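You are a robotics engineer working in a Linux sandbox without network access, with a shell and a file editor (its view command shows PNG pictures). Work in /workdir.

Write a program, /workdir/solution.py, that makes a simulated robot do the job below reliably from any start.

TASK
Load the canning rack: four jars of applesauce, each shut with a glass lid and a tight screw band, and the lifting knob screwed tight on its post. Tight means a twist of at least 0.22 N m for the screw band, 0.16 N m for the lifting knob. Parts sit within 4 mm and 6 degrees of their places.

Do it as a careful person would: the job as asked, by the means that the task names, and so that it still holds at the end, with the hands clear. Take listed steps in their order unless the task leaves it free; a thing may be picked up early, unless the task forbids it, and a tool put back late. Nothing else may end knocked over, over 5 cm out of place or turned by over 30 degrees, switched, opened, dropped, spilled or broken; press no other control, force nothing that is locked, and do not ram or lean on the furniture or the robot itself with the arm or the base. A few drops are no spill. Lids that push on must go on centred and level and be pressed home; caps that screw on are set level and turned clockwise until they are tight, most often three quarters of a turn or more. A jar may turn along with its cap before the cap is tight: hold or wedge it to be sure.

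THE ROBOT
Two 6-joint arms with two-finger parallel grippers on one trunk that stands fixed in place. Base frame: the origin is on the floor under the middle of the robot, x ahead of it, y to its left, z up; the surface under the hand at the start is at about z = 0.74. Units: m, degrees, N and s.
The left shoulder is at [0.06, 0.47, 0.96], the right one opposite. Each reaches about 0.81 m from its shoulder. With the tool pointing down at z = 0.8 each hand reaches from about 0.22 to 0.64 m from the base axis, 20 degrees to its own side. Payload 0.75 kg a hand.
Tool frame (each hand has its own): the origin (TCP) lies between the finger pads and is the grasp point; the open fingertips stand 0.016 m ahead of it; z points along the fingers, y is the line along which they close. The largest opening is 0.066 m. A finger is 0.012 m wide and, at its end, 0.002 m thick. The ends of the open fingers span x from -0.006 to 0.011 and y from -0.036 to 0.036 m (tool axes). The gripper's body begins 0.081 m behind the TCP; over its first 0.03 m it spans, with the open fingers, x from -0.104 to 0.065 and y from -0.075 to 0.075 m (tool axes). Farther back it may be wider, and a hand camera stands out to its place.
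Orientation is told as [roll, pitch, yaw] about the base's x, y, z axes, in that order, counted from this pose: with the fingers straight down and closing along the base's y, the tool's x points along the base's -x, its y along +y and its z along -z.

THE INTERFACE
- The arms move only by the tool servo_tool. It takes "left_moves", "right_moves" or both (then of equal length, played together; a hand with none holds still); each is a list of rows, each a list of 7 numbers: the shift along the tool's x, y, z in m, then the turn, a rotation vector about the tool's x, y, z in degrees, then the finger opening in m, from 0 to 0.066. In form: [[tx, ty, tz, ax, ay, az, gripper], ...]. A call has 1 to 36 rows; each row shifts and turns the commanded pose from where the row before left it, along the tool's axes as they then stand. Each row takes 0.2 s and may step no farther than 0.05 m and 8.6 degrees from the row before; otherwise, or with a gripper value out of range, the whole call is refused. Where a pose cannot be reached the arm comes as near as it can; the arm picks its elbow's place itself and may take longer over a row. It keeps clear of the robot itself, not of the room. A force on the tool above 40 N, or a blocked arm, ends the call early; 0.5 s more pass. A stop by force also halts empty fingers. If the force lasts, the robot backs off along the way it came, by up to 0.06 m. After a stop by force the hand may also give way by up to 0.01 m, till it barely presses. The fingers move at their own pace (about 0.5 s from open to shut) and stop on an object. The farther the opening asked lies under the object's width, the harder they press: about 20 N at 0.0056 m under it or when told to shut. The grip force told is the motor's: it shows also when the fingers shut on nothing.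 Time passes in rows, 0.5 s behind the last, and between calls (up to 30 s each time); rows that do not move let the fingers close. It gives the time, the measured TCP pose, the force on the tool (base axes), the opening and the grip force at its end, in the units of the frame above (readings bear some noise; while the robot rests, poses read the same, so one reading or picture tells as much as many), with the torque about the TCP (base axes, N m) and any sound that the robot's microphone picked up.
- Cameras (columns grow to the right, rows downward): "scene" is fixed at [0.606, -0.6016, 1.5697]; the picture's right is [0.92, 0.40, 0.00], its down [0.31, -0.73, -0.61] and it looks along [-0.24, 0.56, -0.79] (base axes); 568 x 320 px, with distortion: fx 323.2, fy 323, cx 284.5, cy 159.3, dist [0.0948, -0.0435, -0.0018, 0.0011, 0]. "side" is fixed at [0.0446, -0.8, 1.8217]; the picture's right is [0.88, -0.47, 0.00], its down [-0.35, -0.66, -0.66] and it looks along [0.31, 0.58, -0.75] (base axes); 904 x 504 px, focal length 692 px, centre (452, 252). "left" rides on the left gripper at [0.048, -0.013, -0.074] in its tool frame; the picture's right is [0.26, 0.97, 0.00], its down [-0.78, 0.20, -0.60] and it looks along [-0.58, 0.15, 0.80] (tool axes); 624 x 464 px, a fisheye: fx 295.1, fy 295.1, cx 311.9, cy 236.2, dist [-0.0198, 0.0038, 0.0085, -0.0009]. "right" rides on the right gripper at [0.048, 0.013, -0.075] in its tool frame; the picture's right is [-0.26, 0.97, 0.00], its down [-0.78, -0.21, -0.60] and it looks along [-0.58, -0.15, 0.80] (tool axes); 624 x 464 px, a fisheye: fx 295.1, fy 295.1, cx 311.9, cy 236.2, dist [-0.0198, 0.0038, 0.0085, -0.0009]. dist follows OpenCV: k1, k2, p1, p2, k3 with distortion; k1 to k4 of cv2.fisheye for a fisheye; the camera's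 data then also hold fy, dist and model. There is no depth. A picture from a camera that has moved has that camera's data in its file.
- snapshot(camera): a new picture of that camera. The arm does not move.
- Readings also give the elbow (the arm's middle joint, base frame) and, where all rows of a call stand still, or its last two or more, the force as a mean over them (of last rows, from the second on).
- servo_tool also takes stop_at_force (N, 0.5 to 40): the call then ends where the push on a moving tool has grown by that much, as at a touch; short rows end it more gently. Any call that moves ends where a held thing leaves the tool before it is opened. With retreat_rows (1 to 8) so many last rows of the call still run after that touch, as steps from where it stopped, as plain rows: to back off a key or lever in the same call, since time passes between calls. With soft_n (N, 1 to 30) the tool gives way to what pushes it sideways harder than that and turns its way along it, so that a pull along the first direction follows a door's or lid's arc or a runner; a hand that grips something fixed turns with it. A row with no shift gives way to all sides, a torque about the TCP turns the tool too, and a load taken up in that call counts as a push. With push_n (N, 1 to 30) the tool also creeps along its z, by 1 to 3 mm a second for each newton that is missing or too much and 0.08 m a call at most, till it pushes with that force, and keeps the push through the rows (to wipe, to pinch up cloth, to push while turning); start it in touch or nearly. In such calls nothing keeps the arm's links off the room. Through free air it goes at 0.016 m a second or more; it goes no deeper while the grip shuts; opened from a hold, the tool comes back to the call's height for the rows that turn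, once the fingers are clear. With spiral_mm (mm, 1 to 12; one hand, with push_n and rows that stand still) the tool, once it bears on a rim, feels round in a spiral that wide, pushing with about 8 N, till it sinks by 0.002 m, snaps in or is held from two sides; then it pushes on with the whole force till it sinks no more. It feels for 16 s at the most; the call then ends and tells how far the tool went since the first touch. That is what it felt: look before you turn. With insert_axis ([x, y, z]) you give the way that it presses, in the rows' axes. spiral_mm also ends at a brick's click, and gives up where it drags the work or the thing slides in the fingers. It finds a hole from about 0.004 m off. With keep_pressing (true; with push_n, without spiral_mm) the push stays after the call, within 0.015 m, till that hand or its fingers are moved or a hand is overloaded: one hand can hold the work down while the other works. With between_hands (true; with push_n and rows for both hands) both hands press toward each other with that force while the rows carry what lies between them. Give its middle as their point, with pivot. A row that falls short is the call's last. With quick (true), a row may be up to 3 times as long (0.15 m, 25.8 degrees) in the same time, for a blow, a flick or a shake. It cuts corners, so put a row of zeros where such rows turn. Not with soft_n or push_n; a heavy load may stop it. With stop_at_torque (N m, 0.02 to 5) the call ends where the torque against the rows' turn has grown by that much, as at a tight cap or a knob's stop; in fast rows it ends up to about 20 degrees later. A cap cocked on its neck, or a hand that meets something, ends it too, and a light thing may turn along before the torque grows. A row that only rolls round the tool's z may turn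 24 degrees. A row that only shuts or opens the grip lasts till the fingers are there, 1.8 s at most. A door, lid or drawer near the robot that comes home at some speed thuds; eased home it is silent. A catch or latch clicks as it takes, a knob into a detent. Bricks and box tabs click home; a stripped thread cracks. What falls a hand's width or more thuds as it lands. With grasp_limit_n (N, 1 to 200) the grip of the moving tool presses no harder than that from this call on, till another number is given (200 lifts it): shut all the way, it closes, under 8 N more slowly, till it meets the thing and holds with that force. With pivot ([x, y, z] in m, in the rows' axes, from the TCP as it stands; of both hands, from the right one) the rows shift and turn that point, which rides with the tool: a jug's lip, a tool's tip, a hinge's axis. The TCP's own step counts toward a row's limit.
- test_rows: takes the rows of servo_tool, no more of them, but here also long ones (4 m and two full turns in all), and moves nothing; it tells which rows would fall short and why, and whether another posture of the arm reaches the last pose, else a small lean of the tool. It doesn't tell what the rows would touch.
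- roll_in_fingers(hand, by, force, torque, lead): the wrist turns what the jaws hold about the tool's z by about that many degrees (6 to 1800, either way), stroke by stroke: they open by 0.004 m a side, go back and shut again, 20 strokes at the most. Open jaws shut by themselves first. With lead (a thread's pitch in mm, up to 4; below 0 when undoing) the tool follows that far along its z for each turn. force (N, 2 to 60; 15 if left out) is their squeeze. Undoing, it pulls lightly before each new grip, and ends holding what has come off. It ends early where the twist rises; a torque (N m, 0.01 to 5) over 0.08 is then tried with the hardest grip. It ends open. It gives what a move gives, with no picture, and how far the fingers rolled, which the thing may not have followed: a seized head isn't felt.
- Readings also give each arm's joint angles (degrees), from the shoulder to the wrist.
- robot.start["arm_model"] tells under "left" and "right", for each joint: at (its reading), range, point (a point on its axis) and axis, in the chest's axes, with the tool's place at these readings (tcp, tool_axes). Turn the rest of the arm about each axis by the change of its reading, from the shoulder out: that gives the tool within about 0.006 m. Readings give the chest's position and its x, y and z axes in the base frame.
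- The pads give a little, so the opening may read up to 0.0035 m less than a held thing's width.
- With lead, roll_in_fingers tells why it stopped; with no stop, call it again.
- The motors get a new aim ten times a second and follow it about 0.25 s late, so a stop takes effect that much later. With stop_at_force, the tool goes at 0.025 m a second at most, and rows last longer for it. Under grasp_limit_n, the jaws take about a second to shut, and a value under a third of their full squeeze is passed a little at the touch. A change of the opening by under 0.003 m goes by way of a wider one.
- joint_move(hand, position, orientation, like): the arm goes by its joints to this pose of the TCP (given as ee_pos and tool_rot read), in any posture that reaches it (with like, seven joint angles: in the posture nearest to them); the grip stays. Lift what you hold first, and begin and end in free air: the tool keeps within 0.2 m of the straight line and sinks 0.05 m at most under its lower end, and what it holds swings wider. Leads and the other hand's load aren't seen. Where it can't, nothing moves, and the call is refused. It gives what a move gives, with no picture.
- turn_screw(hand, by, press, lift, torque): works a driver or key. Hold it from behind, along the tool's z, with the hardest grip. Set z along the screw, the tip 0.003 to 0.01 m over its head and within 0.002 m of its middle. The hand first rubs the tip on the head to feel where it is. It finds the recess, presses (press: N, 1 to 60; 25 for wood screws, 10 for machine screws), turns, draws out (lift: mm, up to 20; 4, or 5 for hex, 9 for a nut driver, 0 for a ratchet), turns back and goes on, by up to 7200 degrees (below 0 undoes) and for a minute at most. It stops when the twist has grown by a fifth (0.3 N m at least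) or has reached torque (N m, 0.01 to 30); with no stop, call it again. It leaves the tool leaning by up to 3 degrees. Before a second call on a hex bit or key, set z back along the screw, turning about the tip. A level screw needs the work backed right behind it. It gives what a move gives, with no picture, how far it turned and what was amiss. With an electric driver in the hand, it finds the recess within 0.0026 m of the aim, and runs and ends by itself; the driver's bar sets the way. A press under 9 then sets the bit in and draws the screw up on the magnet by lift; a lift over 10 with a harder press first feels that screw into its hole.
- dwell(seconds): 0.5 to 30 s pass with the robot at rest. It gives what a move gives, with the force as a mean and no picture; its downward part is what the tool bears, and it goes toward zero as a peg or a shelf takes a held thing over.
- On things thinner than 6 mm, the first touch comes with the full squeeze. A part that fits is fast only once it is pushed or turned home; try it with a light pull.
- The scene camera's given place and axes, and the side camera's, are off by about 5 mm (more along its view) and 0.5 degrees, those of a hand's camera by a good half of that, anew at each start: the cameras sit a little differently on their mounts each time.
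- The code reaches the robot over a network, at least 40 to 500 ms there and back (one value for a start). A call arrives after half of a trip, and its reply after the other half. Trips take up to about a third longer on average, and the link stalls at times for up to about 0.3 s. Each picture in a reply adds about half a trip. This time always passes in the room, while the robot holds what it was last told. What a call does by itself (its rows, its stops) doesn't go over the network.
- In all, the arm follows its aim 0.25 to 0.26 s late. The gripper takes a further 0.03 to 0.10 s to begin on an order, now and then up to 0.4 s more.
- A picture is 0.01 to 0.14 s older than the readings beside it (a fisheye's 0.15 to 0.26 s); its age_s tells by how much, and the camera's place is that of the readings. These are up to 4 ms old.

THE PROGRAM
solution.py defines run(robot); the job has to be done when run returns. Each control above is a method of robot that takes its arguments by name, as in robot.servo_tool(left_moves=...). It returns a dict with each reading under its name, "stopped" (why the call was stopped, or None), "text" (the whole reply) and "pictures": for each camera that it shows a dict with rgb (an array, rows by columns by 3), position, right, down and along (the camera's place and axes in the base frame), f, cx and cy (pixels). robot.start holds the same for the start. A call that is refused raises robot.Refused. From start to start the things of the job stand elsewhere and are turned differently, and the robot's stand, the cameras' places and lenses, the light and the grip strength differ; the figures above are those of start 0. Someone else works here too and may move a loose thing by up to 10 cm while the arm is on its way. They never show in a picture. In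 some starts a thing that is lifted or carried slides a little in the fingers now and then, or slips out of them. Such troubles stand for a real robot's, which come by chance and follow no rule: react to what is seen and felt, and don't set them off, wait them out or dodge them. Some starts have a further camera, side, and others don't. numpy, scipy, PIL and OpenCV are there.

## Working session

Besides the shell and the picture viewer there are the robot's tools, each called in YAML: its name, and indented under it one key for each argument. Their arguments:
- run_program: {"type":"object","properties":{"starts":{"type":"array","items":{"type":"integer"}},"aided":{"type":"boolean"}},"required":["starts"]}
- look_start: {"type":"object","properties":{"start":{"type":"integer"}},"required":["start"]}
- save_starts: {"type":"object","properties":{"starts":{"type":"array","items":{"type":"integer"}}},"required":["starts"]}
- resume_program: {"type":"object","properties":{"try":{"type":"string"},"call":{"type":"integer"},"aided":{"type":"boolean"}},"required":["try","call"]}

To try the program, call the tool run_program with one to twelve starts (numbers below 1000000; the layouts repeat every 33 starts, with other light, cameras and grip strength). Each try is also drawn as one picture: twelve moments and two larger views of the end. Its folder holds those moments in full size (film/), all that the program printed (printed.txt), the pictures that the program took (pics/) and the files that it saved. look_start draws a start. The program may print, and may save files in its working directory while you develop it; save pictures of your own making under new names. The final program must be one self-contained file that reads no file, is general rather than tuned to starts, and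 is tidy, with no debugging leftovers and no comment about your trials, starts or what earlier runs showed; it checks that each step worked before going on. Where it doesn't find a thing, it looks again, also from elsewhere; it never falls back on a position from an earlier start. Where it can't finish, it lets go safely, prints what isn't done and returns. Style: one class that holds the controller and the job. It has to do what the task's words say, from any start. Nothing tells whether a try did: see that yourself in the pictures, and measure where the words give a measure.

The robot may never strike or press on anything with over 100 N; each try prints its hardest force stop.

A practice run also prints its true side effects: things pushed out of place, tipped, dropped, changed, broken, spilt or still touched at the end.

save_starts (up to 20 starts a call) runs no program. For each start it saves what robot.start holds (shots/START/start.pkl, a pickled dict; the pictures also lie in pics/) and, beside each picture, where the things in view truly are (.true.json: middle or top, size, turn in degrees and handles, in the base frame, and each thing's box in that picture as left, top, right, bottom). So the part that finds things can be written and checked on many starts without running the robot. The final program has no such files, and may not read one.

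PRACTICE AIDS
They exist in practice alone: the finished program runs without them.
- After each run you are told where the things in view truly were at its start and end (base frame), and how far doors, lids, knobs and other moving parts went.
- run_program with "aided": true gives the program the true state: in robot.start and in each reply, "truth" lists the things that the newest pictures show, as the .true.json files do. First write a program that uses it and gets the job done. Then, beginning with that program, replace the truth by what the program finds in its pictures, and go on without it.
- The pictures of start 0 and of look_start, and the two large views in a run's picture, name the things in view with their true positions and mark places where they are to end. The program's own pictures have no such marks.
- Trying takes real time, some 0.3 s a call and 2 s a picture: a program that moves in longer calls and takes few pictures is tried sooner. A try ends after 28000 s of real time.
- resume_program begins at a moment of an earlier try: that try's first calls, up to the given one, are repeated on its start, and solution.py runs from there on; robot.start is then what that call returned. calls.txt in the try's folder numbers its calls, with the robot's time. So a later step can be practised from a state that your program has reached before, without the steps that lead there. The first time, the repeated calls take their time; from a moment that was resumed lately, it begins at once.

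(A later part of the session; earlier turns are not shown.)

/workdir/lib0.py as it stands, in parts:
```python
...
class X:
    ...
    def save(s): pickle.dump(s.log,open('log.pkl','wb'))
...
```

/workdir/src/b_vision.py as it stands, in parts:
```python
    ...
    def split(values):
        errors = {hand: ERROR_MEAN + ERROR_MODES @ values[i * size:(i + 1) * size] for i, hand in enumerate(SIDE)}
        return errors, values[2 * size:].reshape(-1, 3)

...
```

run_program:
  starts: [1001,1004,1007,1010,1013,1016,1018,1022,1024,1027,1031,1035]

```text
start 1001: the program ran to its end; ended at 1694 s after 742 calls; force stops 0; side effects: none; picture: runs/039_start1001/film.png
truly, at the start (base frame, m): canning rack middle [0.501, 0.059, 0.798], turned -77.0 degrees; preserving jar middle [0.444, 0.242, 0.774], turned -176.0 degrees; glass lid middle [0.301, -0.109, 0.752], turned 0.0 degrees; preserving jar middle [0.441, 0.327, 0.774], turned 157.0 degrees; glass lid middle [0.577, -0.219, 0.746], turned 66.0 degrees; preserving jar middle [0.317, 0.239, 0.774], turned -56.0 degrees; glass lid middle [0.32, -0.3, 0.746], turned -81.0 degrees; preserving jar middle [0.59, 0.26, 0.774], turned 6.0 degrees; glass lid middle [0.374, -0.116, 0.754], turned 53.0 degrees; screw band middle [0.32, -0.201, 0.75], turned 80.0 degrees; screw band middle [0.294, 0.095, 0.75], turned 94.0 degrees; screw band middle [0.469, -0.209, 0.75], turned 19.0 degrees; screw band middle [0.683, -0.259, 0.75], turned -17.0 degrees; lifting knob middle [0.519, 0.228, 0.757], turned -13.0 degrees; lid board middle [0.458, -0.117, 0.744], turned 90.0 degrees; gear head middle [0.398, -0.335, 0.766], turned -90.0 degrees
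truly, at the end (base frame, m): canning rack middle [0.467, 0.092, 0.798], turned -78.0 degrees; preserving jar middle [0.432, 0.036, 0.779], turned 147.0 degrees; glass lid middle [0.432, 0.037, 0.814], turned 15.0 degrees; preserving jar middle [0.503, 0.146, 0.779], turned 109.0 degrees; glass lid middle [0.503, 0.147, 0.814], turned 92.0 degrees; preserving jar middle [0.524, 0.055, 0.779], turned -59.0 degrees; glass lid middle [0.412, 0.129, 0.814], turned -12.0 degrees; preserving jar middle [0.412, 0.128, 0.779], turned -8.0 degrees; glass lid middle [0.524, 0.055, 0.814], turned 99.0 degrees; screw band middle [0.503, 0.146, 0.813], turned -92.0 degrees; screw band middle [0.432, 0.036, 0.813], turned -23.0 degrees; screw band middle [0.524, 0.055, 0.813], turned -27.0 degrees; screw band middle [0.412, 0.128, 0.813], turned -51.0 degrees; lifting knob middle [0.467, 0.092, 0.862], turned -4.0 degrees; mashing paddle middle [0.355, -0.418, 0.757], turned 110.0 degrees; gear head middle [0.398, -0.335, 0.766], turned -90.0 degrees

start 1004: the program ran to its end; ended at 2405 s after 1001 calls; force stops 0; side effects: none; picture: runs/039_start1004/film.png
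truly, at the start (base frame, m): canning rack middle [0.54, 0.05, 0.798], turned -95.0 degrees; preserving jar middle [0.375, 0.243, 0.774], turned 81.0 degrees; glass lid middle [0.383, -0.118, 0.754], turned -73.0 degrees; preserving jar middle [0.414, 0.335, 0.774], turned 177.0 degrees; glass lid middle [0.494, -0.125, 0.754], turned 93.0 degrees; preserving jar middle [0.645, 0.218, 0.774], turned -108.0 degrees; glass lid middle [0.339, 0.052, 0.746], turned 158.0 degrees; preserving jar middle [0.544, 0.258, 0.774], turned -83.0 degrees; glass lid middle [0.383, -0.213, 0.746], turned 20.0 degrees; screw band middle [0.346, -0.298, 0.75], turned -98.0 degrees; screw band middle [0.455, -0.217, 0.75], turned 90.0 degrees; screw band middle [0.539, -0.241, 0.75], turned 86.0 degrees; screw band middle [0.7, -0.248, 0.75], turned 155.0 degrees; lifting knob middle [0.652, 0.3, 0.757], turned -49.0 degrees; lid board middle [0.533, -0.123, 0.744], turned 93.0 degrees; gear head middle [0.448, -0.335, 0.766], turned -90.0 degrees
truly, at the end (base frame, m): canning rack middle [0.48, 0.108, 0.798], turned -92.0 degrees; preserving jar middle [0.526, 0.06, 0.779], turned 16.0 degrees; glass lid middle [0.528, 0.154, 0.814], turned -47.0 degrees; preserving jar middle [0.432, 0.062, 0.779], turned 21.0 degrees; glass lid middle [0.527, 0.061, 0.814], turned 102.0 degrees; preserving jar middle [0.435, 0.156, 0.779], turned -92.0 degrees; glass lid middle [0.434, 0.156, 0.814], turned 156.0 degrees; preserving jar middle [0.528, 0.153, 0.779], turned -135.0 degrees; glass lid middle [0.432, 0.061, 0.814], turned -34.0 degrees; screw band middle [0.526, 0.06, 0.813], turned 157.0 degrees; screw band middle [0.528, 0.153, 0.813], turned 13.0 degrees; screw band middle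 [0.432, 0.062, 0.813], turned 141.0 degrees; screw band middle [0.435, 0.156, 0.813], turned 50.0 degrees; lifting knob middle [0.48, 0.108, 0.862], turned -54.0 degrees; mashing paddle middle [0.405, -0.418, 0.757], turned 110.0 degrees; drive rod middle [0.373, -0.625, 0.787], turned 90.0 degrees

start 1007: the program ran to its end; ended at 1919 s after 843 calls; force stops 0; side effects: none; picture: runs/039_start1007/film.png
truly, at the start (base frame, m): canning rack middle [0.495, -0.049, 0.798], turned -89.0 degrees; preserving jar middle [0.439, 0.205, 0.774], turned -149.0 degrees; glass lid middle [0.409, -0.308, 0.746], turned 154.0 degrees; preserving jar middle [0.321, 0.19, 0.774], turned 121.0 degrees; glass lid middle [0.292, -0.169, 0.753], turned -45.0 degrees; preserving jar middle [0.536, 0.121, 0.774], turned -127.0 degrees; glass lid middle [0.404, -0.206, 0.754], turned -172.0 degrees; preserving jar middle [0.618, 0.213, 0.774], turned 115.0 degrees; glass lid middle [0.556, -0.206, 0.754], turned 91.0 degrees; screw band middle [0.282, -0.362, 0.75], turned 79.0 degrees; screw band middle [0.307, 0.034, 0.75], turned -130.0 degrees; screw band middle [0.527, -0.337, 0.75], turned -120.0 degrees; screw band middle [0.624, -0.305, 0.75], turned 37.0 degrees; lifting knob middle [0.43, 0.119, 0.757], turned -172.0 degrees; lid board middle [0.439, -0.207, 0.744], turned 91.0 degrees; motor unit middle [0.508, -0.43, 0.8], turned -90.0 degrees
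truly, at the end (base frame, m): canning rack middle [0.433, -0.06, 0.798], turned -97.0 degrees; preserving jar middle [0.474, -0.113, 0.779], turned -143.0 degrees; glass lid middle [0.487, -0.021, 0.814], turned 150.0 degrees; preserving jar middle [0.486, -0.021, 0.779], turned 73.0 degrees; glass lid middle [0.392, -0.009, 0.814], turned -43.0 degrees; preserving jar middle [0.393, -0.009, 0.779], turned -149.0 degrees; glass lid middle [0.382, -0.102, 0.814], turned -123.0 degrees; preserving jar middle [0.381, -0.102, 0.779], turned 78.0 degrees; glass lid middle [0.474, -0.113, 0.814], turned 152.0 degrees; screw band middle [0.393, -0.009, 0.813], turned 7.0 degrees; screw band middle [0.486, -0.021, 0.813], turned 138.0 degrees; screw band middle [0.381, -0.102, 0.813], turned -88.0 degrees; screw band middle [0.474, -0.113, 0.813], turned 11.0 degrees; lifting knob middle [0.433, -0.06, 0.862], turned -177.0 degrees; gear head middle [0.398, -0.435, 0.766], turned -90.0 degrees; mashing paddle middle [0.355, -0.518, 0.757], turned 110.0 degrees

start 1010: the program ran to its end; ended at 2012 s after 792 calls; force stops 0; side effects: none; picture: runs/039_start1010/film.png
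truly, at the start (base frame, m): canning rack middle [0.471, 0.059, 0.798], turned -90.0 degrees; preserving jar middle [0.432, 0.304, 0.774], turned 76.0 degrees; glass lid middle [0.271, -0.057, 0.746], turned -152.0 degrees; preserving jar middle [0.323, 0.301, 0.774], turned 5.0 degrees; glass lid middle [0.426, -0.14, 0.754], turned -175.0 degrees; preserving jar middle [0.516, 0.255, 0.774], turned -178.0 degrees; glass lid middle [0.497, -0.117, 0.754], turned 90.0 degrees; preserving jar middle [0.578, 0.334, 0.774], turned -180.0 degrees; glass lid middle [0.32, 0.093, 0.746], turned 7.0 degrees; screw band middle [0.285, -0.214, 0.75], turned -120.0 degrees; screw band middle [0.399, -0.224, 0.75], turned 102.0 degrees; screw band middle [0.493, -0.233, 0.75], turned 147.0 degrees; screw band middle [0.716, -0.246, 0.75], turned -56.0 degrees; lifting knob middle [0.419, 0.207, 0.757], turned 148.0 degrees; lid board middle [0.458, -0.117, 0.744], turned 90.0 degrees; gear head middle [0.398, -0.335, 0.766], turned -90.0 degrees
truly, at the end (base frame, m): canning rack middle [0.459, 0.074, 0.798], turned -101.0 degrees; preserving jar middle [0.514, 0.112, 0.779], turned 22.0 degrees; glass lid middle [0.497, 0.021, 0.814], turned -133.0 degrees; preserving jar middle [0.497, 0.02, 0.779], turned -10.0 degrees; glass lid middle [0.422, 0.128, 0.814], turned 133.0 degrees; preserving jar middle [0.405, 0.037, 0.779], turned 141.0 degrees; glass lid middle [0.405, 0.037, 0.814], turned 102.0 degrees; preserving jar middle [0.422, 0.128, 0.779], turned 138.0 degrees; glass lid middle [0.515, 0.113, 0.814], turned -6.0 degrees; screw band middle [0.497, 0.02, 0.813], turned 75.0 degrees; screw band middle [0.405, 0.037, 0.813], turned 18.0 degrees; screw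 band middle [0.514, 0.112, 0.813], turned 49.0 degrees; screw band middle [0.422, 0.128, 0.813], turned -104.0 degrees; lifting knob middle [0.459, 0.074, 0.862], turned 167.0 degrees; mashing paddle middle [0.355, -0.418, 0.757], turned 110.0 degrees; gear head middle [0.398, -0.335, 0.766], turned -90.0 degrees

start 1013: the program ran to its end; ended at 2140 s after 910 calls; force stops 0; side effects: none; picture: runs/039_start1013/film.png
truly, at the start (base frame, m): canning rack middle [0.514, 0.023, 0.798], turned -106.0 degrees; preserving jar middle [0.347, 0.279, 0.774], turned -138.0 degrees; glass lid middle [0.341, 0.006, 0.746], turned -170.0 degrees; preserving jar middle [0.328, 0.178, 0.774], turned -27.0 degrees; glass lid middle [0.519, -0.176, 0.754], turned -146.0 degrees; preserving jar middle [0.576, 0.254, 0.774], turned -112.0 degrees; glass lid middle [0.38, -0.178, 0.754], turned -169.0 degrees; preserving jar middle [0.485, 0.237, 0.774], turned -21.0 degrees; glass lid middle [0.62, -0.167, 0.754], turned 150.0 degrees; screw band middle [0.369, -0.276, 0.75], turned -128.0 degrees; screw band middle [0.456, -0.261, 0.75], turned 93.0 degrees; screw band middle [0.564, -0.3, 0.75], turned 106.0 degrees; screw band middle [0.677, -0.258, 0.75], turned 86.0 degrees; lifting knob middle [0.319, 0.086, 0.757], turned 27.0 degrees; lid board middle [0.488, -0.161, 0.744], turned 90.0 degrees; gear head middle [0.448, -0.385, 0.766], turned -90.0 degrees
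truly, at the end (base frame, m): canning rack middle [0.45, 0.078, 0.798], turned -111.0 degrees; preserving jar middle [0.511, 0.104, 0.779], turned 160.0 degrees; glass lid middle [0.511, 0.104, 0.814], turned 162.0 degrees; preserving jar middle [0.478, 0.017, 0.779], turned -59.0 degrees; glass lid middle [0.478, 0.017, 0.814], turned -141.0 degrees; preserving jar middle [0.423, 0.14, 0.779], turned -124.0 degrees; glass lid middle [0.39, 0.052, 0.814], turned -102.0 degrees; preserving jar middle [0.39, 0.052, 0.779], turned -1.0 degrees; glass lid middle [0.424, 0.139, 0.814], turned -151.0 degrees; screw band middle [0.478, 0.017, 0.813], turned 150.0 degrees; screw band middle [0.511, 0.104, 0.813], turned -9.0 degrees; screw band middle [0.423, 0.14, 0.813], turned -152.0 degrees; screw band middle [0.39, 0.052, 0.813], turned 77.0 degrees; lifting knob middle [0.45, 0.078, 0.862], turned -9.0 degrees; mashing paddle middle [0.405, -0.468, 0.757], turned 110.0 degrees; gear head middle [0.448, -0.385, 0.766], turned -90.0 degrees

start 1016: the program ran to its end; ended at 1984 s after 818 calls; force stops 0; side effects: none; picture: runs/039_start1016/film.png
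truly, at the start (base frame, m): canning rack middle [0.535, 0.006, 0.798], turned -90.0 degrees; preserving jar middle [0.492, 0.299, 0.774], turned -150.0 degrees; glass lid middle [0.363, 0.082, 0.746], turned 112.0 degrees; preserving jar middle [0.404, 0.213, 0.774], turned 177.0 degrees; glass lid middle [0.702, -0.334, 0.746], turned 1.0 degrees; preserving jar middle [0.564, 0.168, 0.774], turned -142.0 degrees; glass lid middle [0.617, -0.169, 0.754], turned 140.0 degrees; preserving jar middle [0.598, 0.267, 0.774], turned -25.0 degrees; glass lid middle [0.351, -0.186, 0.754], turned -130.0 degrees; screw band middle [0.338, -0.272, 0.75], turned -6.0 degrees; screw band middle [0.438, -0.268, 0.75], turned 91.0 degrees; screw band middle [0.606, -0.283, 0.75], turned 140.0 degrees; screw band middle [0.36, -0.361, 0.75], turned -63.0 degrees; lifting knob middle [0.394, -0.079, 0.757], turned 168.0 degrees; gear head middle [0.448, -0.385, 0.766], turned -90.0 degrees; lid board middle [0.499, -0.162, 0.744], turned 93.0 degrees
truly, at the end (base frame, m): canning rack middle [0.464, 0.082, 0.798], turned -95.0 degrees; preserving jar middle [0.413, 0.038, 0.779], turned 178.0 degrees; glass lid middle [0.516, 0.123, 0.814], turned 95.0 degrees; preserving jar middle [0.508, 0.032, 0.779], turned -179.0 degrees; glass lid middle [0.422, 0.134, 0.814], turned 78.0 degrees; preserving jar middle [0.515, 0.124, 0.779], turned -173.0 degrees; glass lid middle [0.414, 0.038, 0.814], turned 178.0 degrees; preserving jar middle [0.422, 0.133, 0.779], turned -22.0 degrees; glass lid middle [0.508, 0.032, 0.814], turned -84.0 degrees; screw band middle [0.515, 0.124, 0.813], turned -5.0 degrees; screw band middle [0.413, 0.038, 0.813], turned 11.0 degrees;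 screw band middle [0.422, 0.133, 0.813], turned 113.0 degrees; screw band middle [0.508, 0.032, 0.813], turned -16.0 degrees; lifting knob middle [0.464, 0.082, 0.862], turned -150.0 degrees; mashing paddle middle [0.406, -0.468, 0.757], turned 110.0 degrees; gear head middle [0.448, -0.385, 0.766], turned -90.0 degrees

start 1018: the program ran to its end; ended at 2357 s after 938 calls; force stops 0; side effects: none; picture: runs/039_start1018/film.png
truly, at the start (base frame, m): canning rack middle [0.49, 0.013, 0.798], turned -86.0 degrees; preserving jar middle [0.332, 0.089, 0.774], turned 91.0 degrees; glass lid middle [0.314, -0.093, 0.746], turned -70.0 degrees; preserving jar middle [0.317, 0.188, 0.774], turned 12.0 degrees; glass lid middle [0.409, -0.172, 0.754], turned 11.0 degrees; preserving jar middle [0.58, 0.238, 0.774], turned -89.0 degrees; glass lid middle [0.497, -0.167, 0.754], turned 90.0 degrees; preserving jar middle [0.429, 0.186, 0.774], turned -95.0 degrees; glass lid middle [0.57, -0.199, 0.754], turned 36.0 degrees; screw band middle [0.304, -0.324, 0.75], turned -67.0 degrees; screw band middle [0.411, -0.291, 0.75], turned -108.0 degrees; screw band middle [0.527, -0.285, 0.75], turned 98.0 degrees; screw band middle [0.651, -0.332, 0.75], turned 66.0 degrees; lifting knob middle [0.287, 0.001, 0.757], turned -52.0 degrees; lid board middle [0.458, -0.167, 0.744], turned 90.0 degrees; gear head middle [0.398, -0.385, 0.766], turned -90.0 degrees
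truly, at the end (base frame, m): canning rack middle [0.443, 0.06, 0.798], turned -93.0 degrees; preserving jar middle [0.488, 0.011, 0.779], turned 74.0 degrees; glass lid middle [0.489, 0.011, 0.814], turned -101.0 degrees; preserving jar middle [0.493, 0.105, 0.779], turned 10.0 degrees; glass lid middle [0.395, 0.015, 0.814], turned 22.0 degrees; preserving jar middle [0.398, 0.108, 0.779], turned -106.0 degrees; glass lid middle [0.493, 0.105, 0.814], turned 131.0 degrees; preserving jar middle [0.395, 0.015, 0.779], turned -134.0 degrees; glass lid middle [0.398, 0.109, 0.814], turned 74.0 degrees; screw band middle [0.493, 0.105, 0.813], turned -120.0 degrees; screw band middle [0.488, 0.011, 0.813], turned 163.0 degrees; screw band middle [0.398, 0.108, 0.813], turned 44.0 degrees; screw band middle [0.395, 0.015, 0.813], turned -13.0 degrees; lifting knob middle [0.443, 0.06, 0.862], turned 0.0 degrees; mashing paddle middle [0.355, -0.468, 0.757], turned 110.0 degrees; gear head middle [0.398, -0.385, 0.766], turned -90.0 degrees

start 1022: the program ran to its end; ended at 1926 s after 843 calls; force stops 0; side effects: none; picture: runs/039_start1022/film.png
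truly, at the start (base frame, m): canning rack middle [0.584, 0.002, 0.798], turned -87.0 degrees; preserving jar middle [0.509, 0.198, 0.774], turned 101.0 degrees; glass lid middle [0.389, -0.166, 0.751], turned 48.0 degrees; preserving jar middle [0.426, 0.259, 0.774], turned 97.0 degrees; glass lid middle [0.559, -0.159, 0.754], turned 130.0 degrees; preserving jar middle [0.661, 0.173, 0.774], turned -120.0 degrees; glass lid middle [0.49, -0.279, 0.746], turned 95.0 degrees; preserving jar middle [0.586, 0.277, 0.774], turned 7.0 degrees; glass lid middle [0.67, -0.158, 0.754], turned 91.0 degrees; screw band middle [0.41, -0.354, 0.75], turned -31.0 degrees; screw band middle [0.391, -0.012, 0.75], turned 46.0 degrees; screw band middle [0.761, -0.296, 0.75], turned 30.0 degrees; screw band middle [0.658, -0.29, 0.75], turned 46.0 degrees; lifting knob middle [0.406, 0.069, 0.757], turned 178.0 degrees; gear head middle [0.498, -0.385, 0.766], turned -90.0 degrees; lid board middle [0.553, -0.16, 0.744], turned 91.0 degrees
truly, at the end (base frame, m): canning rack middle [0.511, 0.14, 0.798], turned -89.0 degrees; preserving jar middle [0.557, 0.187, 0.779], turned 76.0 degrees; glass lid middle [0.466, 0.091, 0.814], turned 1.0 degrees; preserving jar middle [0.56, 0.093, 0.779], turned 21.0 degrees; glass lid middle [0.56, 0.093, 0.814], turned 92.0 degrees; preserving jar middle [0.466, 0.091, 0.779], turned -174.0 degrees; glass lid middle [0.558, 0.187, 0.814], turned 94.0 degrees; preserving jar middle [0.464, 0.185, 0.779], turned -27.0 degrees; glass lid middle [0.463, 0.186, 0.814], turned 134.0 degrees; screw band middle [0.557, 0.187, 0.813], turned -94.0 degrees; screw band middle [0.56, 0.093, 0.813], turned -111.0 degrees; screw band middle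 [0.464, 0.185, 0.813], turned -21.0 degrees; screw band middle [0.466, 0.091, 0.813], turned 88.0 degrees; lifting knob middle [0.511, 0.14, 0.862], turned 174.0 degrees; mashing paddle middle [0.455, -0.468, 0.757], turned 110.0 degrees; gear head middle [0.498, -0.385, 0.766], turned -90.0 degrees

start 1024: the program ran to its end; ended at 1893 s after 760 calls; force stops 0; side effects: none; picture: runs/039_start1024/film.png
truly, at the start (base frame, m): canning rack middle [0.534, -0.001, 0.798], turned -90.0 degrees; preserving jar middle [0.524, 0.194, 0.774], turned 85.0 degrees; glass lid middle [0.355, -0.405, 0.746], turned -174.0 degrees; preserving jar middle [0.368, -0.009, 0.774], turned 177.0 degrees; glass lid middle [0.333, -0.218, 0.754], turned -96.0 degrees; preserving jar middle [0.437, 0.19, 0.774], turned -146.0 degrees; glass lid middle [0.501, -0.212, 0.754], turned 82.0 degrees; preserving jar middle [0.681, 0.195, 0.774], turned -171.0 degrees; glass lid middle [0.568, -0.211, 0.754], turned -111.0 degrees; screw band middle [0.345, -0.315, 0.75], turned 112.0 degrees; screw band middle [0.45, -0.357, 0.75], turned 32.0 degrees; screw band middle [0.668, -0.356, 0.75], turned 165.0 degrees; screw band middle [0.562, -0.323, 0.75], turned 160.0 degrees; lifting knob middle [0.349, 0.07, 0.757], turned 164.0 degrees; gear head middle [0.448, -0.435, 0.766], turned -90.0 degrees; motor unit middle [0.558, -0.43, 0.8], turned -90.0 degrees
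truly, at the end (base frame, m): canning rack middle [0.462, 0.083, 0.798], turned -98.0 degrees; preserving jar middle [0.422, 0.135, 0.779], turned 86.0 degrees; glass lid middle [0.515, 0.124, 0.814], turned -152.0 degrees; preserving jar middle [0.514, 0.124, 0.779], turned 158.0 degrees; glass lid middle [0.422, 0.136, 0.814], turned -46.0 degrees; preserving jar middle [0.503, 0.03, 0.779], turned 173.0 degrees; glass lid middle [0.504, 0.03, 0.814], turned 81.0 degrees; preserving jar middle [0.409, 0.042, 0.779], turned 129.0 degrees; glass lid middle [0.41, 0.041, 0.814], turned -92.0 degrees; screw band middle [0.514, 0.124, 0.813], turned -66.0 degrees; screw band middle [0.503, 0.03, 0.813], turned -84.0 degrees; screw band middle [0.409, 0.042, 0.813], turned 92.0 degrees; screw band middle [0.422, 0.135, 0.813], turned 115.0 degrees; lifting knob middle [0.462, 0.083, 0.862], turned 160.0 degrees; gear head middle [0.448, -0.435, 0.766], turned -90.0 degrees; mashing paddle middle [0.406, -0.518, 0.757], turned 110.0 degrees

start 1027: the program ran to its end; ended at 1881 s after 802 calls; force stops 0; side effects: none; picture: runs/039_start1027/film.png
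truly, at the start (base frame, m): canning rack middle [0.571, -0.089, 0.798], turned -101.0 degrees; preserving jar middle [0.451, 0.08, 0.774], turned -88.0 degrees; glass lid middle [0.399, -0.013, 0.746], turned 72.0 degrees; preserving jar middle [0.405, 0.16, 0.774], turned 177.0 degrees; glass lid middle [0.531, -0.356, 0.746], turned -148.0 degrees; preserving jar middle [0.654, 0.092, 0.774], turned -89.0 degrees; glass lid middle [0.298, -0.211, 0.746], turned 5.0 degrees; preserving jar middle [0.565, 0.127, 0.774], turned 36.0 degrees; glass lid middle [0.379, -0.284, 0.754], turned 60.0 degrees; screw band middle [0.337, -0.417, 0.75], turned 76.0 degrees; screw band middle [0.426, -0.379, 0.75], turned 6.0 degrees; screw band middle [0.739, -0.426, 0.75], turned -164.0 degrees; screw band middle [0.723, -0.312, 0.75], turned 172.0 degrees; lifting knob middle [0.407, -0.134, 0.757], turned -124.0 degrees; lid board middle [0.508, -0.267, 0.744], turned 90.0 degrees; gear head middle [0.448, -0.485, 0.766], turned -90.0 degrees
truly, at the end (base frame, m): canning rack middle [0.49, -0.124, 0.798], turned -106.0 degrees; preserving jar middle [0.549, -0.092, 0.779], turned -138.0 degrees; glass lid middle [0.458, -0.068, 0.814], turned 38.0 degrees; preserving jar middle [0.522, -0.183, 0.779], turned 152.0 degrees; glass lid middle [0.432, -0.157, 0.814], turned 179.0 degrees; preserving jar middle [0.432, -0.157, 0.779], turned -179.0 degrees; glass lid middle [0.522, -0.182, 0.814], turned 31.0 degrees; preserving jar middle [0.458, -0.067, 0.779], turned -40.0 degrees; glass lid middle [0.549, -0.091, 0.814], turned 55.0 degrees; screw band middle [0.549, -0.092, 0.813], turned -89.0 degrees; screw band middle [0.522, -0.183, 0.813], turned -102.0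 degrees; screw band middle [0.432, -0.157, 0.813], turned 115.0 degrees; screw band middle [0.458, -0.067, 0.813], turned 49.0 degrees; lifting knob middle [0.49, -0.124, 0.862], turned -144.0 degrees; gear head middle [0.448, -0.485, 0.766], turned -90.0 degrees; mashing paddle middle [0.405, -0.568, 0.757], turned 110.0 degrees

start 1031: the program ran to its end; ended at 1815 s after 797 calls; force stops 0; side effects: none; picture: runs/039_start1031/film.png
truly, at the start (base frame, m): canning rack middle [0.479, 0.051, 0.798], turned -86.0 degrees; preserving jar middle [0.298, 0.071, 0.774], turned -61.0 degrees; glass lid middle [0.413, -0.16, 0.752], turned -16.0 degrees; preserving jar middle [0.319, 0.278, 0.774], turned -16.0 degrees; glass lid middle [0.32, -0.024, 0.746], turned -83.0 degrees; preserving jar middle [0.519, 0.249, 0.774], turned -160.0 degrees; glass lid middle [0.327, -0.157, 0.753], turned -80.0 degrees; preserving jar middle [0.405, 0.299, 0.774], turned -111.0 degrees; glass lid middle [0.531, -0.107, 0.754], turned -100.0 degrees; screw band middle [0.284, -0.245, 0.75], turned -135.0 degrees; screw band middle [0.38, -0.243, 0.75], turned 89.0 degrees; screw band middle [0.457, -0.259, 0.75], turned -177.0 degrees; screw band middle [0.65, -0.292, 0.75], turned -164.0 degrees; lifting knob middle [0.427, 0.215, 0.757], turned 24.0 degrees; motor unit middle [0.508, -0.33, 0.8], turned -90.0 degrees; gear head middle [0.398, -0.335, 0.766], turned -90.0 degrees
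truly, at the end (base frame, m): canning rack middle [0.453, 0.076, 0.798], turned -89.0 degrees; preserving jar middle [0.502, 0.029, 0.779], turned -59.0 degrees; glass lid middle [0.5, 0.123, 0.814], turned -32.0 degrees; preserving jar middle [0.408, 0.027, 0.779], turned -61.0 degrees; glass lid middle [0.502, 0.028, 0.814], turned -77.0 degrees; preserving jar middle [0.406, 0.121, 0.779], turned -174.0 degrees; glass lid middle [0.406, 0.121, 0.814], turned -72.0 degrees; preserving jar middle [0.499, 0.124, 0.779], turned -166.0 degrees; glass lid middle [0.408, 0.028, 0.814], turned -92.0 degrees; screw band middle [0.502, 0.029, 0.813], turned -127.0 degrees; screw band middle [0.408, 0.027, 0.813], turned -9.0 degrees; screw band middle [0.406, 0.121, 0.813], turned -123.0 degrees; screw band middle [0.499, 0.124, 0.813], turned -156.0 degrees; lifting knob middle [0.453, 0.076, 0.862], turned -11.0 degrees; mashing paddle middle [0.355, -0.418, 0.757], turned 110.0 degrees; gear head middle [0.398, -0.335, 0.766], turned -90.0 degrees

start 1035: the program ran to its end; ended at 2103 s after 876 calls; force stops 0; side effects: none; picture: runs/039_start1035/film.png
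truly, at the start (base frame, m): canning rack middle [0.516, 0.031, 0.798], turned -85.0 degrees; preserving jar middle [0.317, 0.091, 0.774], turned 43.0 degrees; glass lid middle [0.364, -0.241, 0.746], turned 126.0 degrees; preserving jar middle [0.415, 0.248, 0.774], turned 141.0 degrees; glass lid middle [0.469, -0.167, 0.754], turned 90.0 degrees; preserving jar middle [0.556, 0.212, 0.774], turned -92.0 degrees; glass lid middle [0.547, -0.167, 0.754], turned 90.0 degrees; preserving jar middle [0.593, 0.288, 0.774], turned -98.0 degrees; glass lid middle [0.625, -0.167, 0.754], turned 90.0 degrees; screw band middle [0.339, -0.351, 0.75], turned -2.0 degrees; screw band middle [0.453, -0.268, 0.75], turned 73.0 degrees; screw band middle [0.591, -0.25, 0.75], turned -89.0 degrees; screw band middle [0.733, -0.346, 0.75], turned 126.0 degrees; lifting knob middle [0.333, -0.083, 0.757], turned -67.0 degrees; lid board middle [0.508, -0.167, 0.744], turned 90.0 degrees; gear head middle [0.448, -0.385, 0.766], turned -90.0 degrees
truly, at the end (base frame, m): canning rack middle [0.464, 0.085, 0.798], turned -94.0 degrees; preserving jar middle [0.508, 0.035, 0.779], turned 64.0 degrees; glass lid middle [0.508, 0.035, 0.814], turned 172.0 degrees; preserving jar middle [0.514, 0.129, 0.779], turned 94.0 degrees; glass lid middle [0.515, 0.13, 0.814], turned 102.0 degrees; preserving jar middle [0.414, 0.041, 0.779], turned -156.0 degrees; glass lid middle [0.414, 0.04, 0.814], turned 108.0 degrees; preserving jar middle [0.419, 0.135, 0.779], turned -144.0 degrees; glass lid middle [0.419, 0.136, 0.814], turned 135.0 degrees; screw band middle [0.508, 0.035, 0.813], turned -40.0 degrees; screw band middle [0.514, 0.129, 0.813], turned -1.0 degrees; screw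 band middle [0.414, 0.041, 0.813], turned 180.0 degrees; screw band middle [0.419, 0.135, 0.813], turned 81.0 degrees; lifting knob middle [0.464, 0.085, 0.862], turned -111.0 degrees; mashing paddle middle [0.405, -0.468, 0.757], turned 110.0 degrees; gear head middle [0.448, -0.385, 0.766], turned -90.0 degrees
```

```bash
cd /workdir; cmp solution.py bak/final1.py && echo same; ls runs/039_start1001 | head -20; ls runs/039_start1001/pics | head -4; cat runs/039_*/printed.txt | head; head -c 900 runs/039_start1001/calls.txt; echo; tail -n 14 runs/039_start1001/calls.txt | cut -c1-260
```

```text
same
calls.txt
film
film.png
pics
printed.txt
solution.py
000_left.json
000_left.png
000_right.json
000_right.png
1 3.4 s servo_tool
2 4.2 s joint_move
3 9.7 s servo_tool
4 9.8 s snapshot
5 12.9 s servo_tool
6 13.0 s snapshot
7 17.5 s servo_tool
8 17.6 s snapshot
9 21.3 s servo_tool
10 21.4 s snapshot
11 25.6 s servo_tool
12 25.7 s snapshot
13 29.6 s servo_tool
14 29.7 s snapshot
15 32.5 s servo_tool
16 32.6 s snapshot
17 35.9 s servo_tool
18 36.0 s snapshot
19 40.1 s servo_tool
20 40.9 s joint_move
21 44.9 s servo_tool
22 45.0 s snapshot
23 48.1 s servo_tool
24 48.2 s snapshot
25 52.8 s servo_tool
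26 52.9 s snapshot
27 56.5 s servo_tool
28 56.6 s snapshot
29 60.9 s servo_tool
30 61.0 s snapshot
31 64.9 s servo_tool
32 65.0 s snapshot
33 67.8 s servo_tool
34 68.0 s snapshot
35 71.2 s servo_tool
36 71.3 s snapshot
37 105.4 s servo_tool
38 106.2 s joint_move
39 107.2 s servo_tool
40 110.4 s servo_tool
41 110.5 s snapshot
42 113.5 s servo_tool
43 116.1 s servo_tool
44 118.7 s servo_tool
45 118.8 s snap
729 1670.8 s servo_tool
730 1671.7 s servo_tool
731 1672.9 s servo_tool
732 1676.3 s servo_tool
733 1678.4 s servo_tool
734 1679.6 s servo_tool
735 1682.0 s servo_tool
736 1682.8 s servo_tool
737 1683.7 s servo_tool
738 1684.9 s servo_tool
739 1687.5 s servo_tool
740 1688.5 s servo_tool
741 1693.1 s servo_tool
742 1693.9 s joint_move
```

```bash
cd /workdir && cmp solution.py bak/final1.py && echo same; wc -l solution.py; python3 -m py_compile solution.py && echo compiles; grep -nE "^class |^def |open\(|pickle|truth|imwrite|\.save\(" solution.py; ls -d runs/039* ; for d in runs/039_start*; do echo "$d: $(wc -c < $d/printed.txt) bytes printed"; done; ls runs/039_start1001
```

```text
same
1876 solution.py
compiles
32:def turn(vector):
39:def about(axis, angle):
43:def turn_of(matrix):
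47:def length(vector):
51:def unit(vector):
55:def lean_of(axis):
59:def leaning(axis, most=180):
64:def shoulder(hand):
68:def nearer_hand(point):
72:def bearing(hand, point):
77:def pointing(yaw, tilt=0.0):
82:def forward(hand, q):
92:def inverse(hand, position, axes, bend=1):
107:def reachable(q, bold=False):
115:def paced(postures):
121:def tipped(hand, position, axes, angle):
126:def within_reach(hand, position, axes):
132:def levers(q):
137:def joint_error(q, error):
143:def true_pose(hand, q, error):
148:def friction_band(q):
156:def hand_points(opening):
170:def placed(points, position, axes):
175:def ring(radius, z, at=(0, 0), lobes=0.0, count=64):
181:def hull(shade, sign, *rings, rim=None):
189:def lid_outlines(z):
194:def finger_outlines(opening):
272:def colours(rgb):
278:def table_colour(rgbs, pixels):
288:def shades(rgb, table):
303:def shade_map(view, shade):
307:def project(view, points):
316:def sample(image, pixels):
320:def hide(view, points):
326:def hide_fingers(view, opening):
336:def envelope(thing, margin=0.0):
342:def from_above(view, height, *images):
349:def ring_mean(image, inner, outer):
356:def on_map(image, points):
360:def find_edges(view, outline, at, axes, reach):
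393:def trace(views, shape, at, axes, shift, tilt, spin=1e-3, pivot=0.0, reaches=(6, 4, 3, 3)):
416:def trace_part(view, kind, at, axes, shift, tilt, wide=(), shape=None):
427:def trace_held(view, held):
441:def trace_lid(views, lid):
471:def shade_round(view, shade, points):
477:def looks_like(view, kind, fit):
491:def detect(view, slack=0.0, kinds=("jar", "lidded", "banded", "lid", "band", "knob")):
522:def discs(circles):
531:def table_outline(ground):
539:def find_obstacles(views, ground, explained):
566:def shade_share(views, shade, height):
573:def trace_fallen(views, kind, middle):
597:def find_fallen(views, kind, extent):
613:def find_board(views):
626:def find_rack(views):
639:def calibrate(sightings):
707:def grip_pose(kind, at, axes, yaw, tilt):
717:def level_pose(hand):
723:def aloft(position, axes):
728:def jaws_for(kind):
732:def top_of(thing):
736:def is_sure(thing):
741:def is_same(thing, found):
746:def is_among(thing, others):
750:def middle_of(thing):
754:def solid_of(thing):
760:def seat(base, offset, sink, slack, cost=0.0):
765:def on_table(at, cost=0.0):
769:def place_of(goal):
773:def distance_to_line(points, start, end):
778:class CanningJob:
1875:def run(robot):
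runs/039_start1001
runs/039_start1004
runs/039_start1007
runs/039_start1010
runs/039_start1013
runs/039_start1016
runs/039_start1018
runs/039_start1022
runs/039_start1024
runs/039_start1027
runs/039_start1031
runs/039_start1035
runs/039_start1001: 0 bytes printed
runs/039_start1004: 0 bytes printed
runs/039_start1007: 0 bytes printed
runs/039_start1010: 0 bytes printed
runs/039_start1013: 0 bytes printed
runs/039_start1016: 0 bytes printed
runs/039_start1018: 0 bytes printed
runs/039_start1022: 0 bytes printed
runs/039_start1024: 0 bytes printed
runs/039_start1027: 0 bytes printed
runs/039_start1031: 0 bytes printed
runs/039_start1035: 0 bytes printed
calls.txt
film
film.png
pics
printed.txt
solution.py
```

View /workdir/runs/039_start1001/film.png

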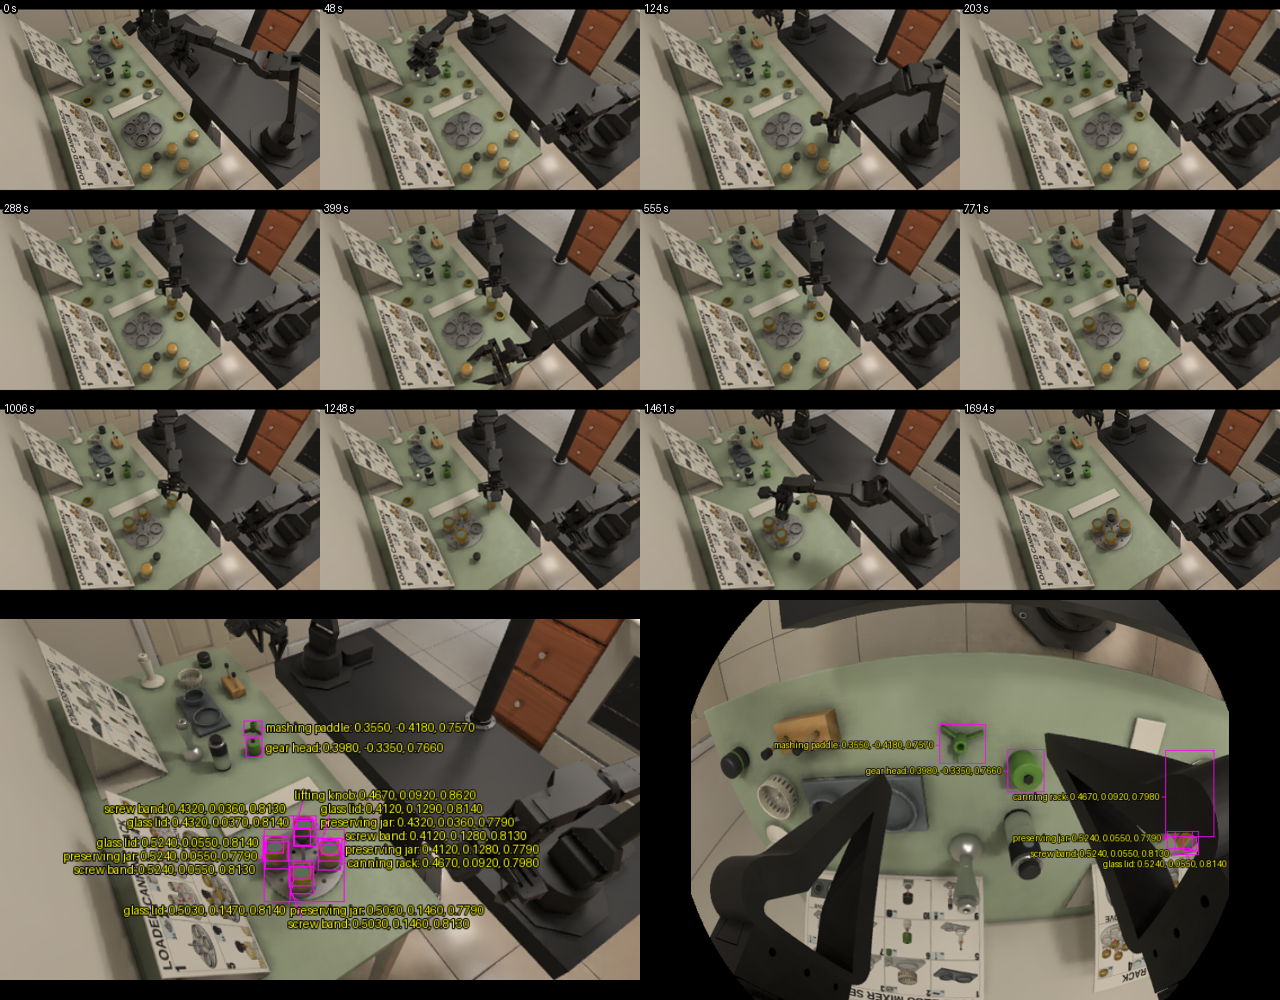

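```bash
cd /workdir && ls runs/039_start1001/film; for d in runs/039_start*; do cmp $d/solution.py solution.py && echo "$d same, calls: $(wc -l < $d/calls.txt), last: $(tail -1 $d/calls.txt)"; done; python3 -c "
from PIL import Image
import glob
for f in sorted(glob.glob('runs/039_start1001/film/*'))+['runs/039_start1001/film.png']: print(f, Image.open(f).size)"
```

```text
00_0s.png
01_48s.png
02_124s.png
03_203s.png
04_288s.png
05_399s.png
06_555s.png
07_771s.png
08_1006s.png
09_1248s.png
10_1461s.png
11_1694s.png
runs/039_start1001 same, calls: 742, last: 742 1693.9 s joint_move
runs/039_start1004 same, calls: 1001, last: 1001 2404.4 s joint_move
runs/039_start1007 same, calls: 843, last: 843 1918.7 s joint_move
runs/039_start1010 same, calls: 792, last: 792 2012.0 s joint_move
runs/039_start1013 same, calls: 910, last: 910 2139.9 s joint_move
runs/039_start1016 same, calls: 818, last: 818 1984.2 s joint_move
runs/039_start1018 same, calls: 938, last: 938 2356.7 s joint_move
runs/039_start1022 same, calls: 843, last: 843 1925.6 s joint_move
runs/039_start1024 same, calls: 760, last: 760 1892.9 s joint_move
runs/039_start1027 same, calls: 802, last: 802 1880.6 s joint_move
runs/039_start1031 same, calls: 797, last: 797 1815.4 s joint_move
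runs/039_start1035 same, calls: 876, last: 876 2103.0 s joint_move
runs/039_start1001/film/00_0s.png (640, 400)
runs/039_start1001/film/01_48s.png (640, 400)
runs/039_start1001/film/02_124s.png (640, 400)
runs/039_start1001/film/03_203s.png (640, 400)
runs/039_start1001/film/04_288s.png (640, 400)
runs/039_start1001/film/05_399s.png (640, 400)
runs/039_start1001/film/06_555s.png (640, 400)
runs/039_start1001/film/07_771s.png (640, 400)
runs/039_start1001/film/08_1006s.png (640, 400)
runs/039_start1001/film/09_1248s.png (640, 400)
runs/039_start1001/film/10_1461s.png (640, 400)
runs/039_start1001/film/11_1694s.png (640, 400)
runs/039_start1001/film.png (1280, 1000)
```

```bash
cd /workdir && python3 -c "
from PIL import Image, ImageDraw
import glob
ds=sorted(glob.glob('runs/039_start*'))
M=Image.new('RGB',(640*3,400*4))
for i,d in enumerate(ds):
    im=Image.open(sorted(glob.glob(d+'/film/*'))[-1]).convert('RGB')
    ImageDraw.Draw(im).text((5,5),d.split('_')[-1],fill=(255,255,0))
    M.paste(im,((i%3)*640,(i//3)*400))
M.save('/tmp/ends039.png')"
```

```text
(no output)
```

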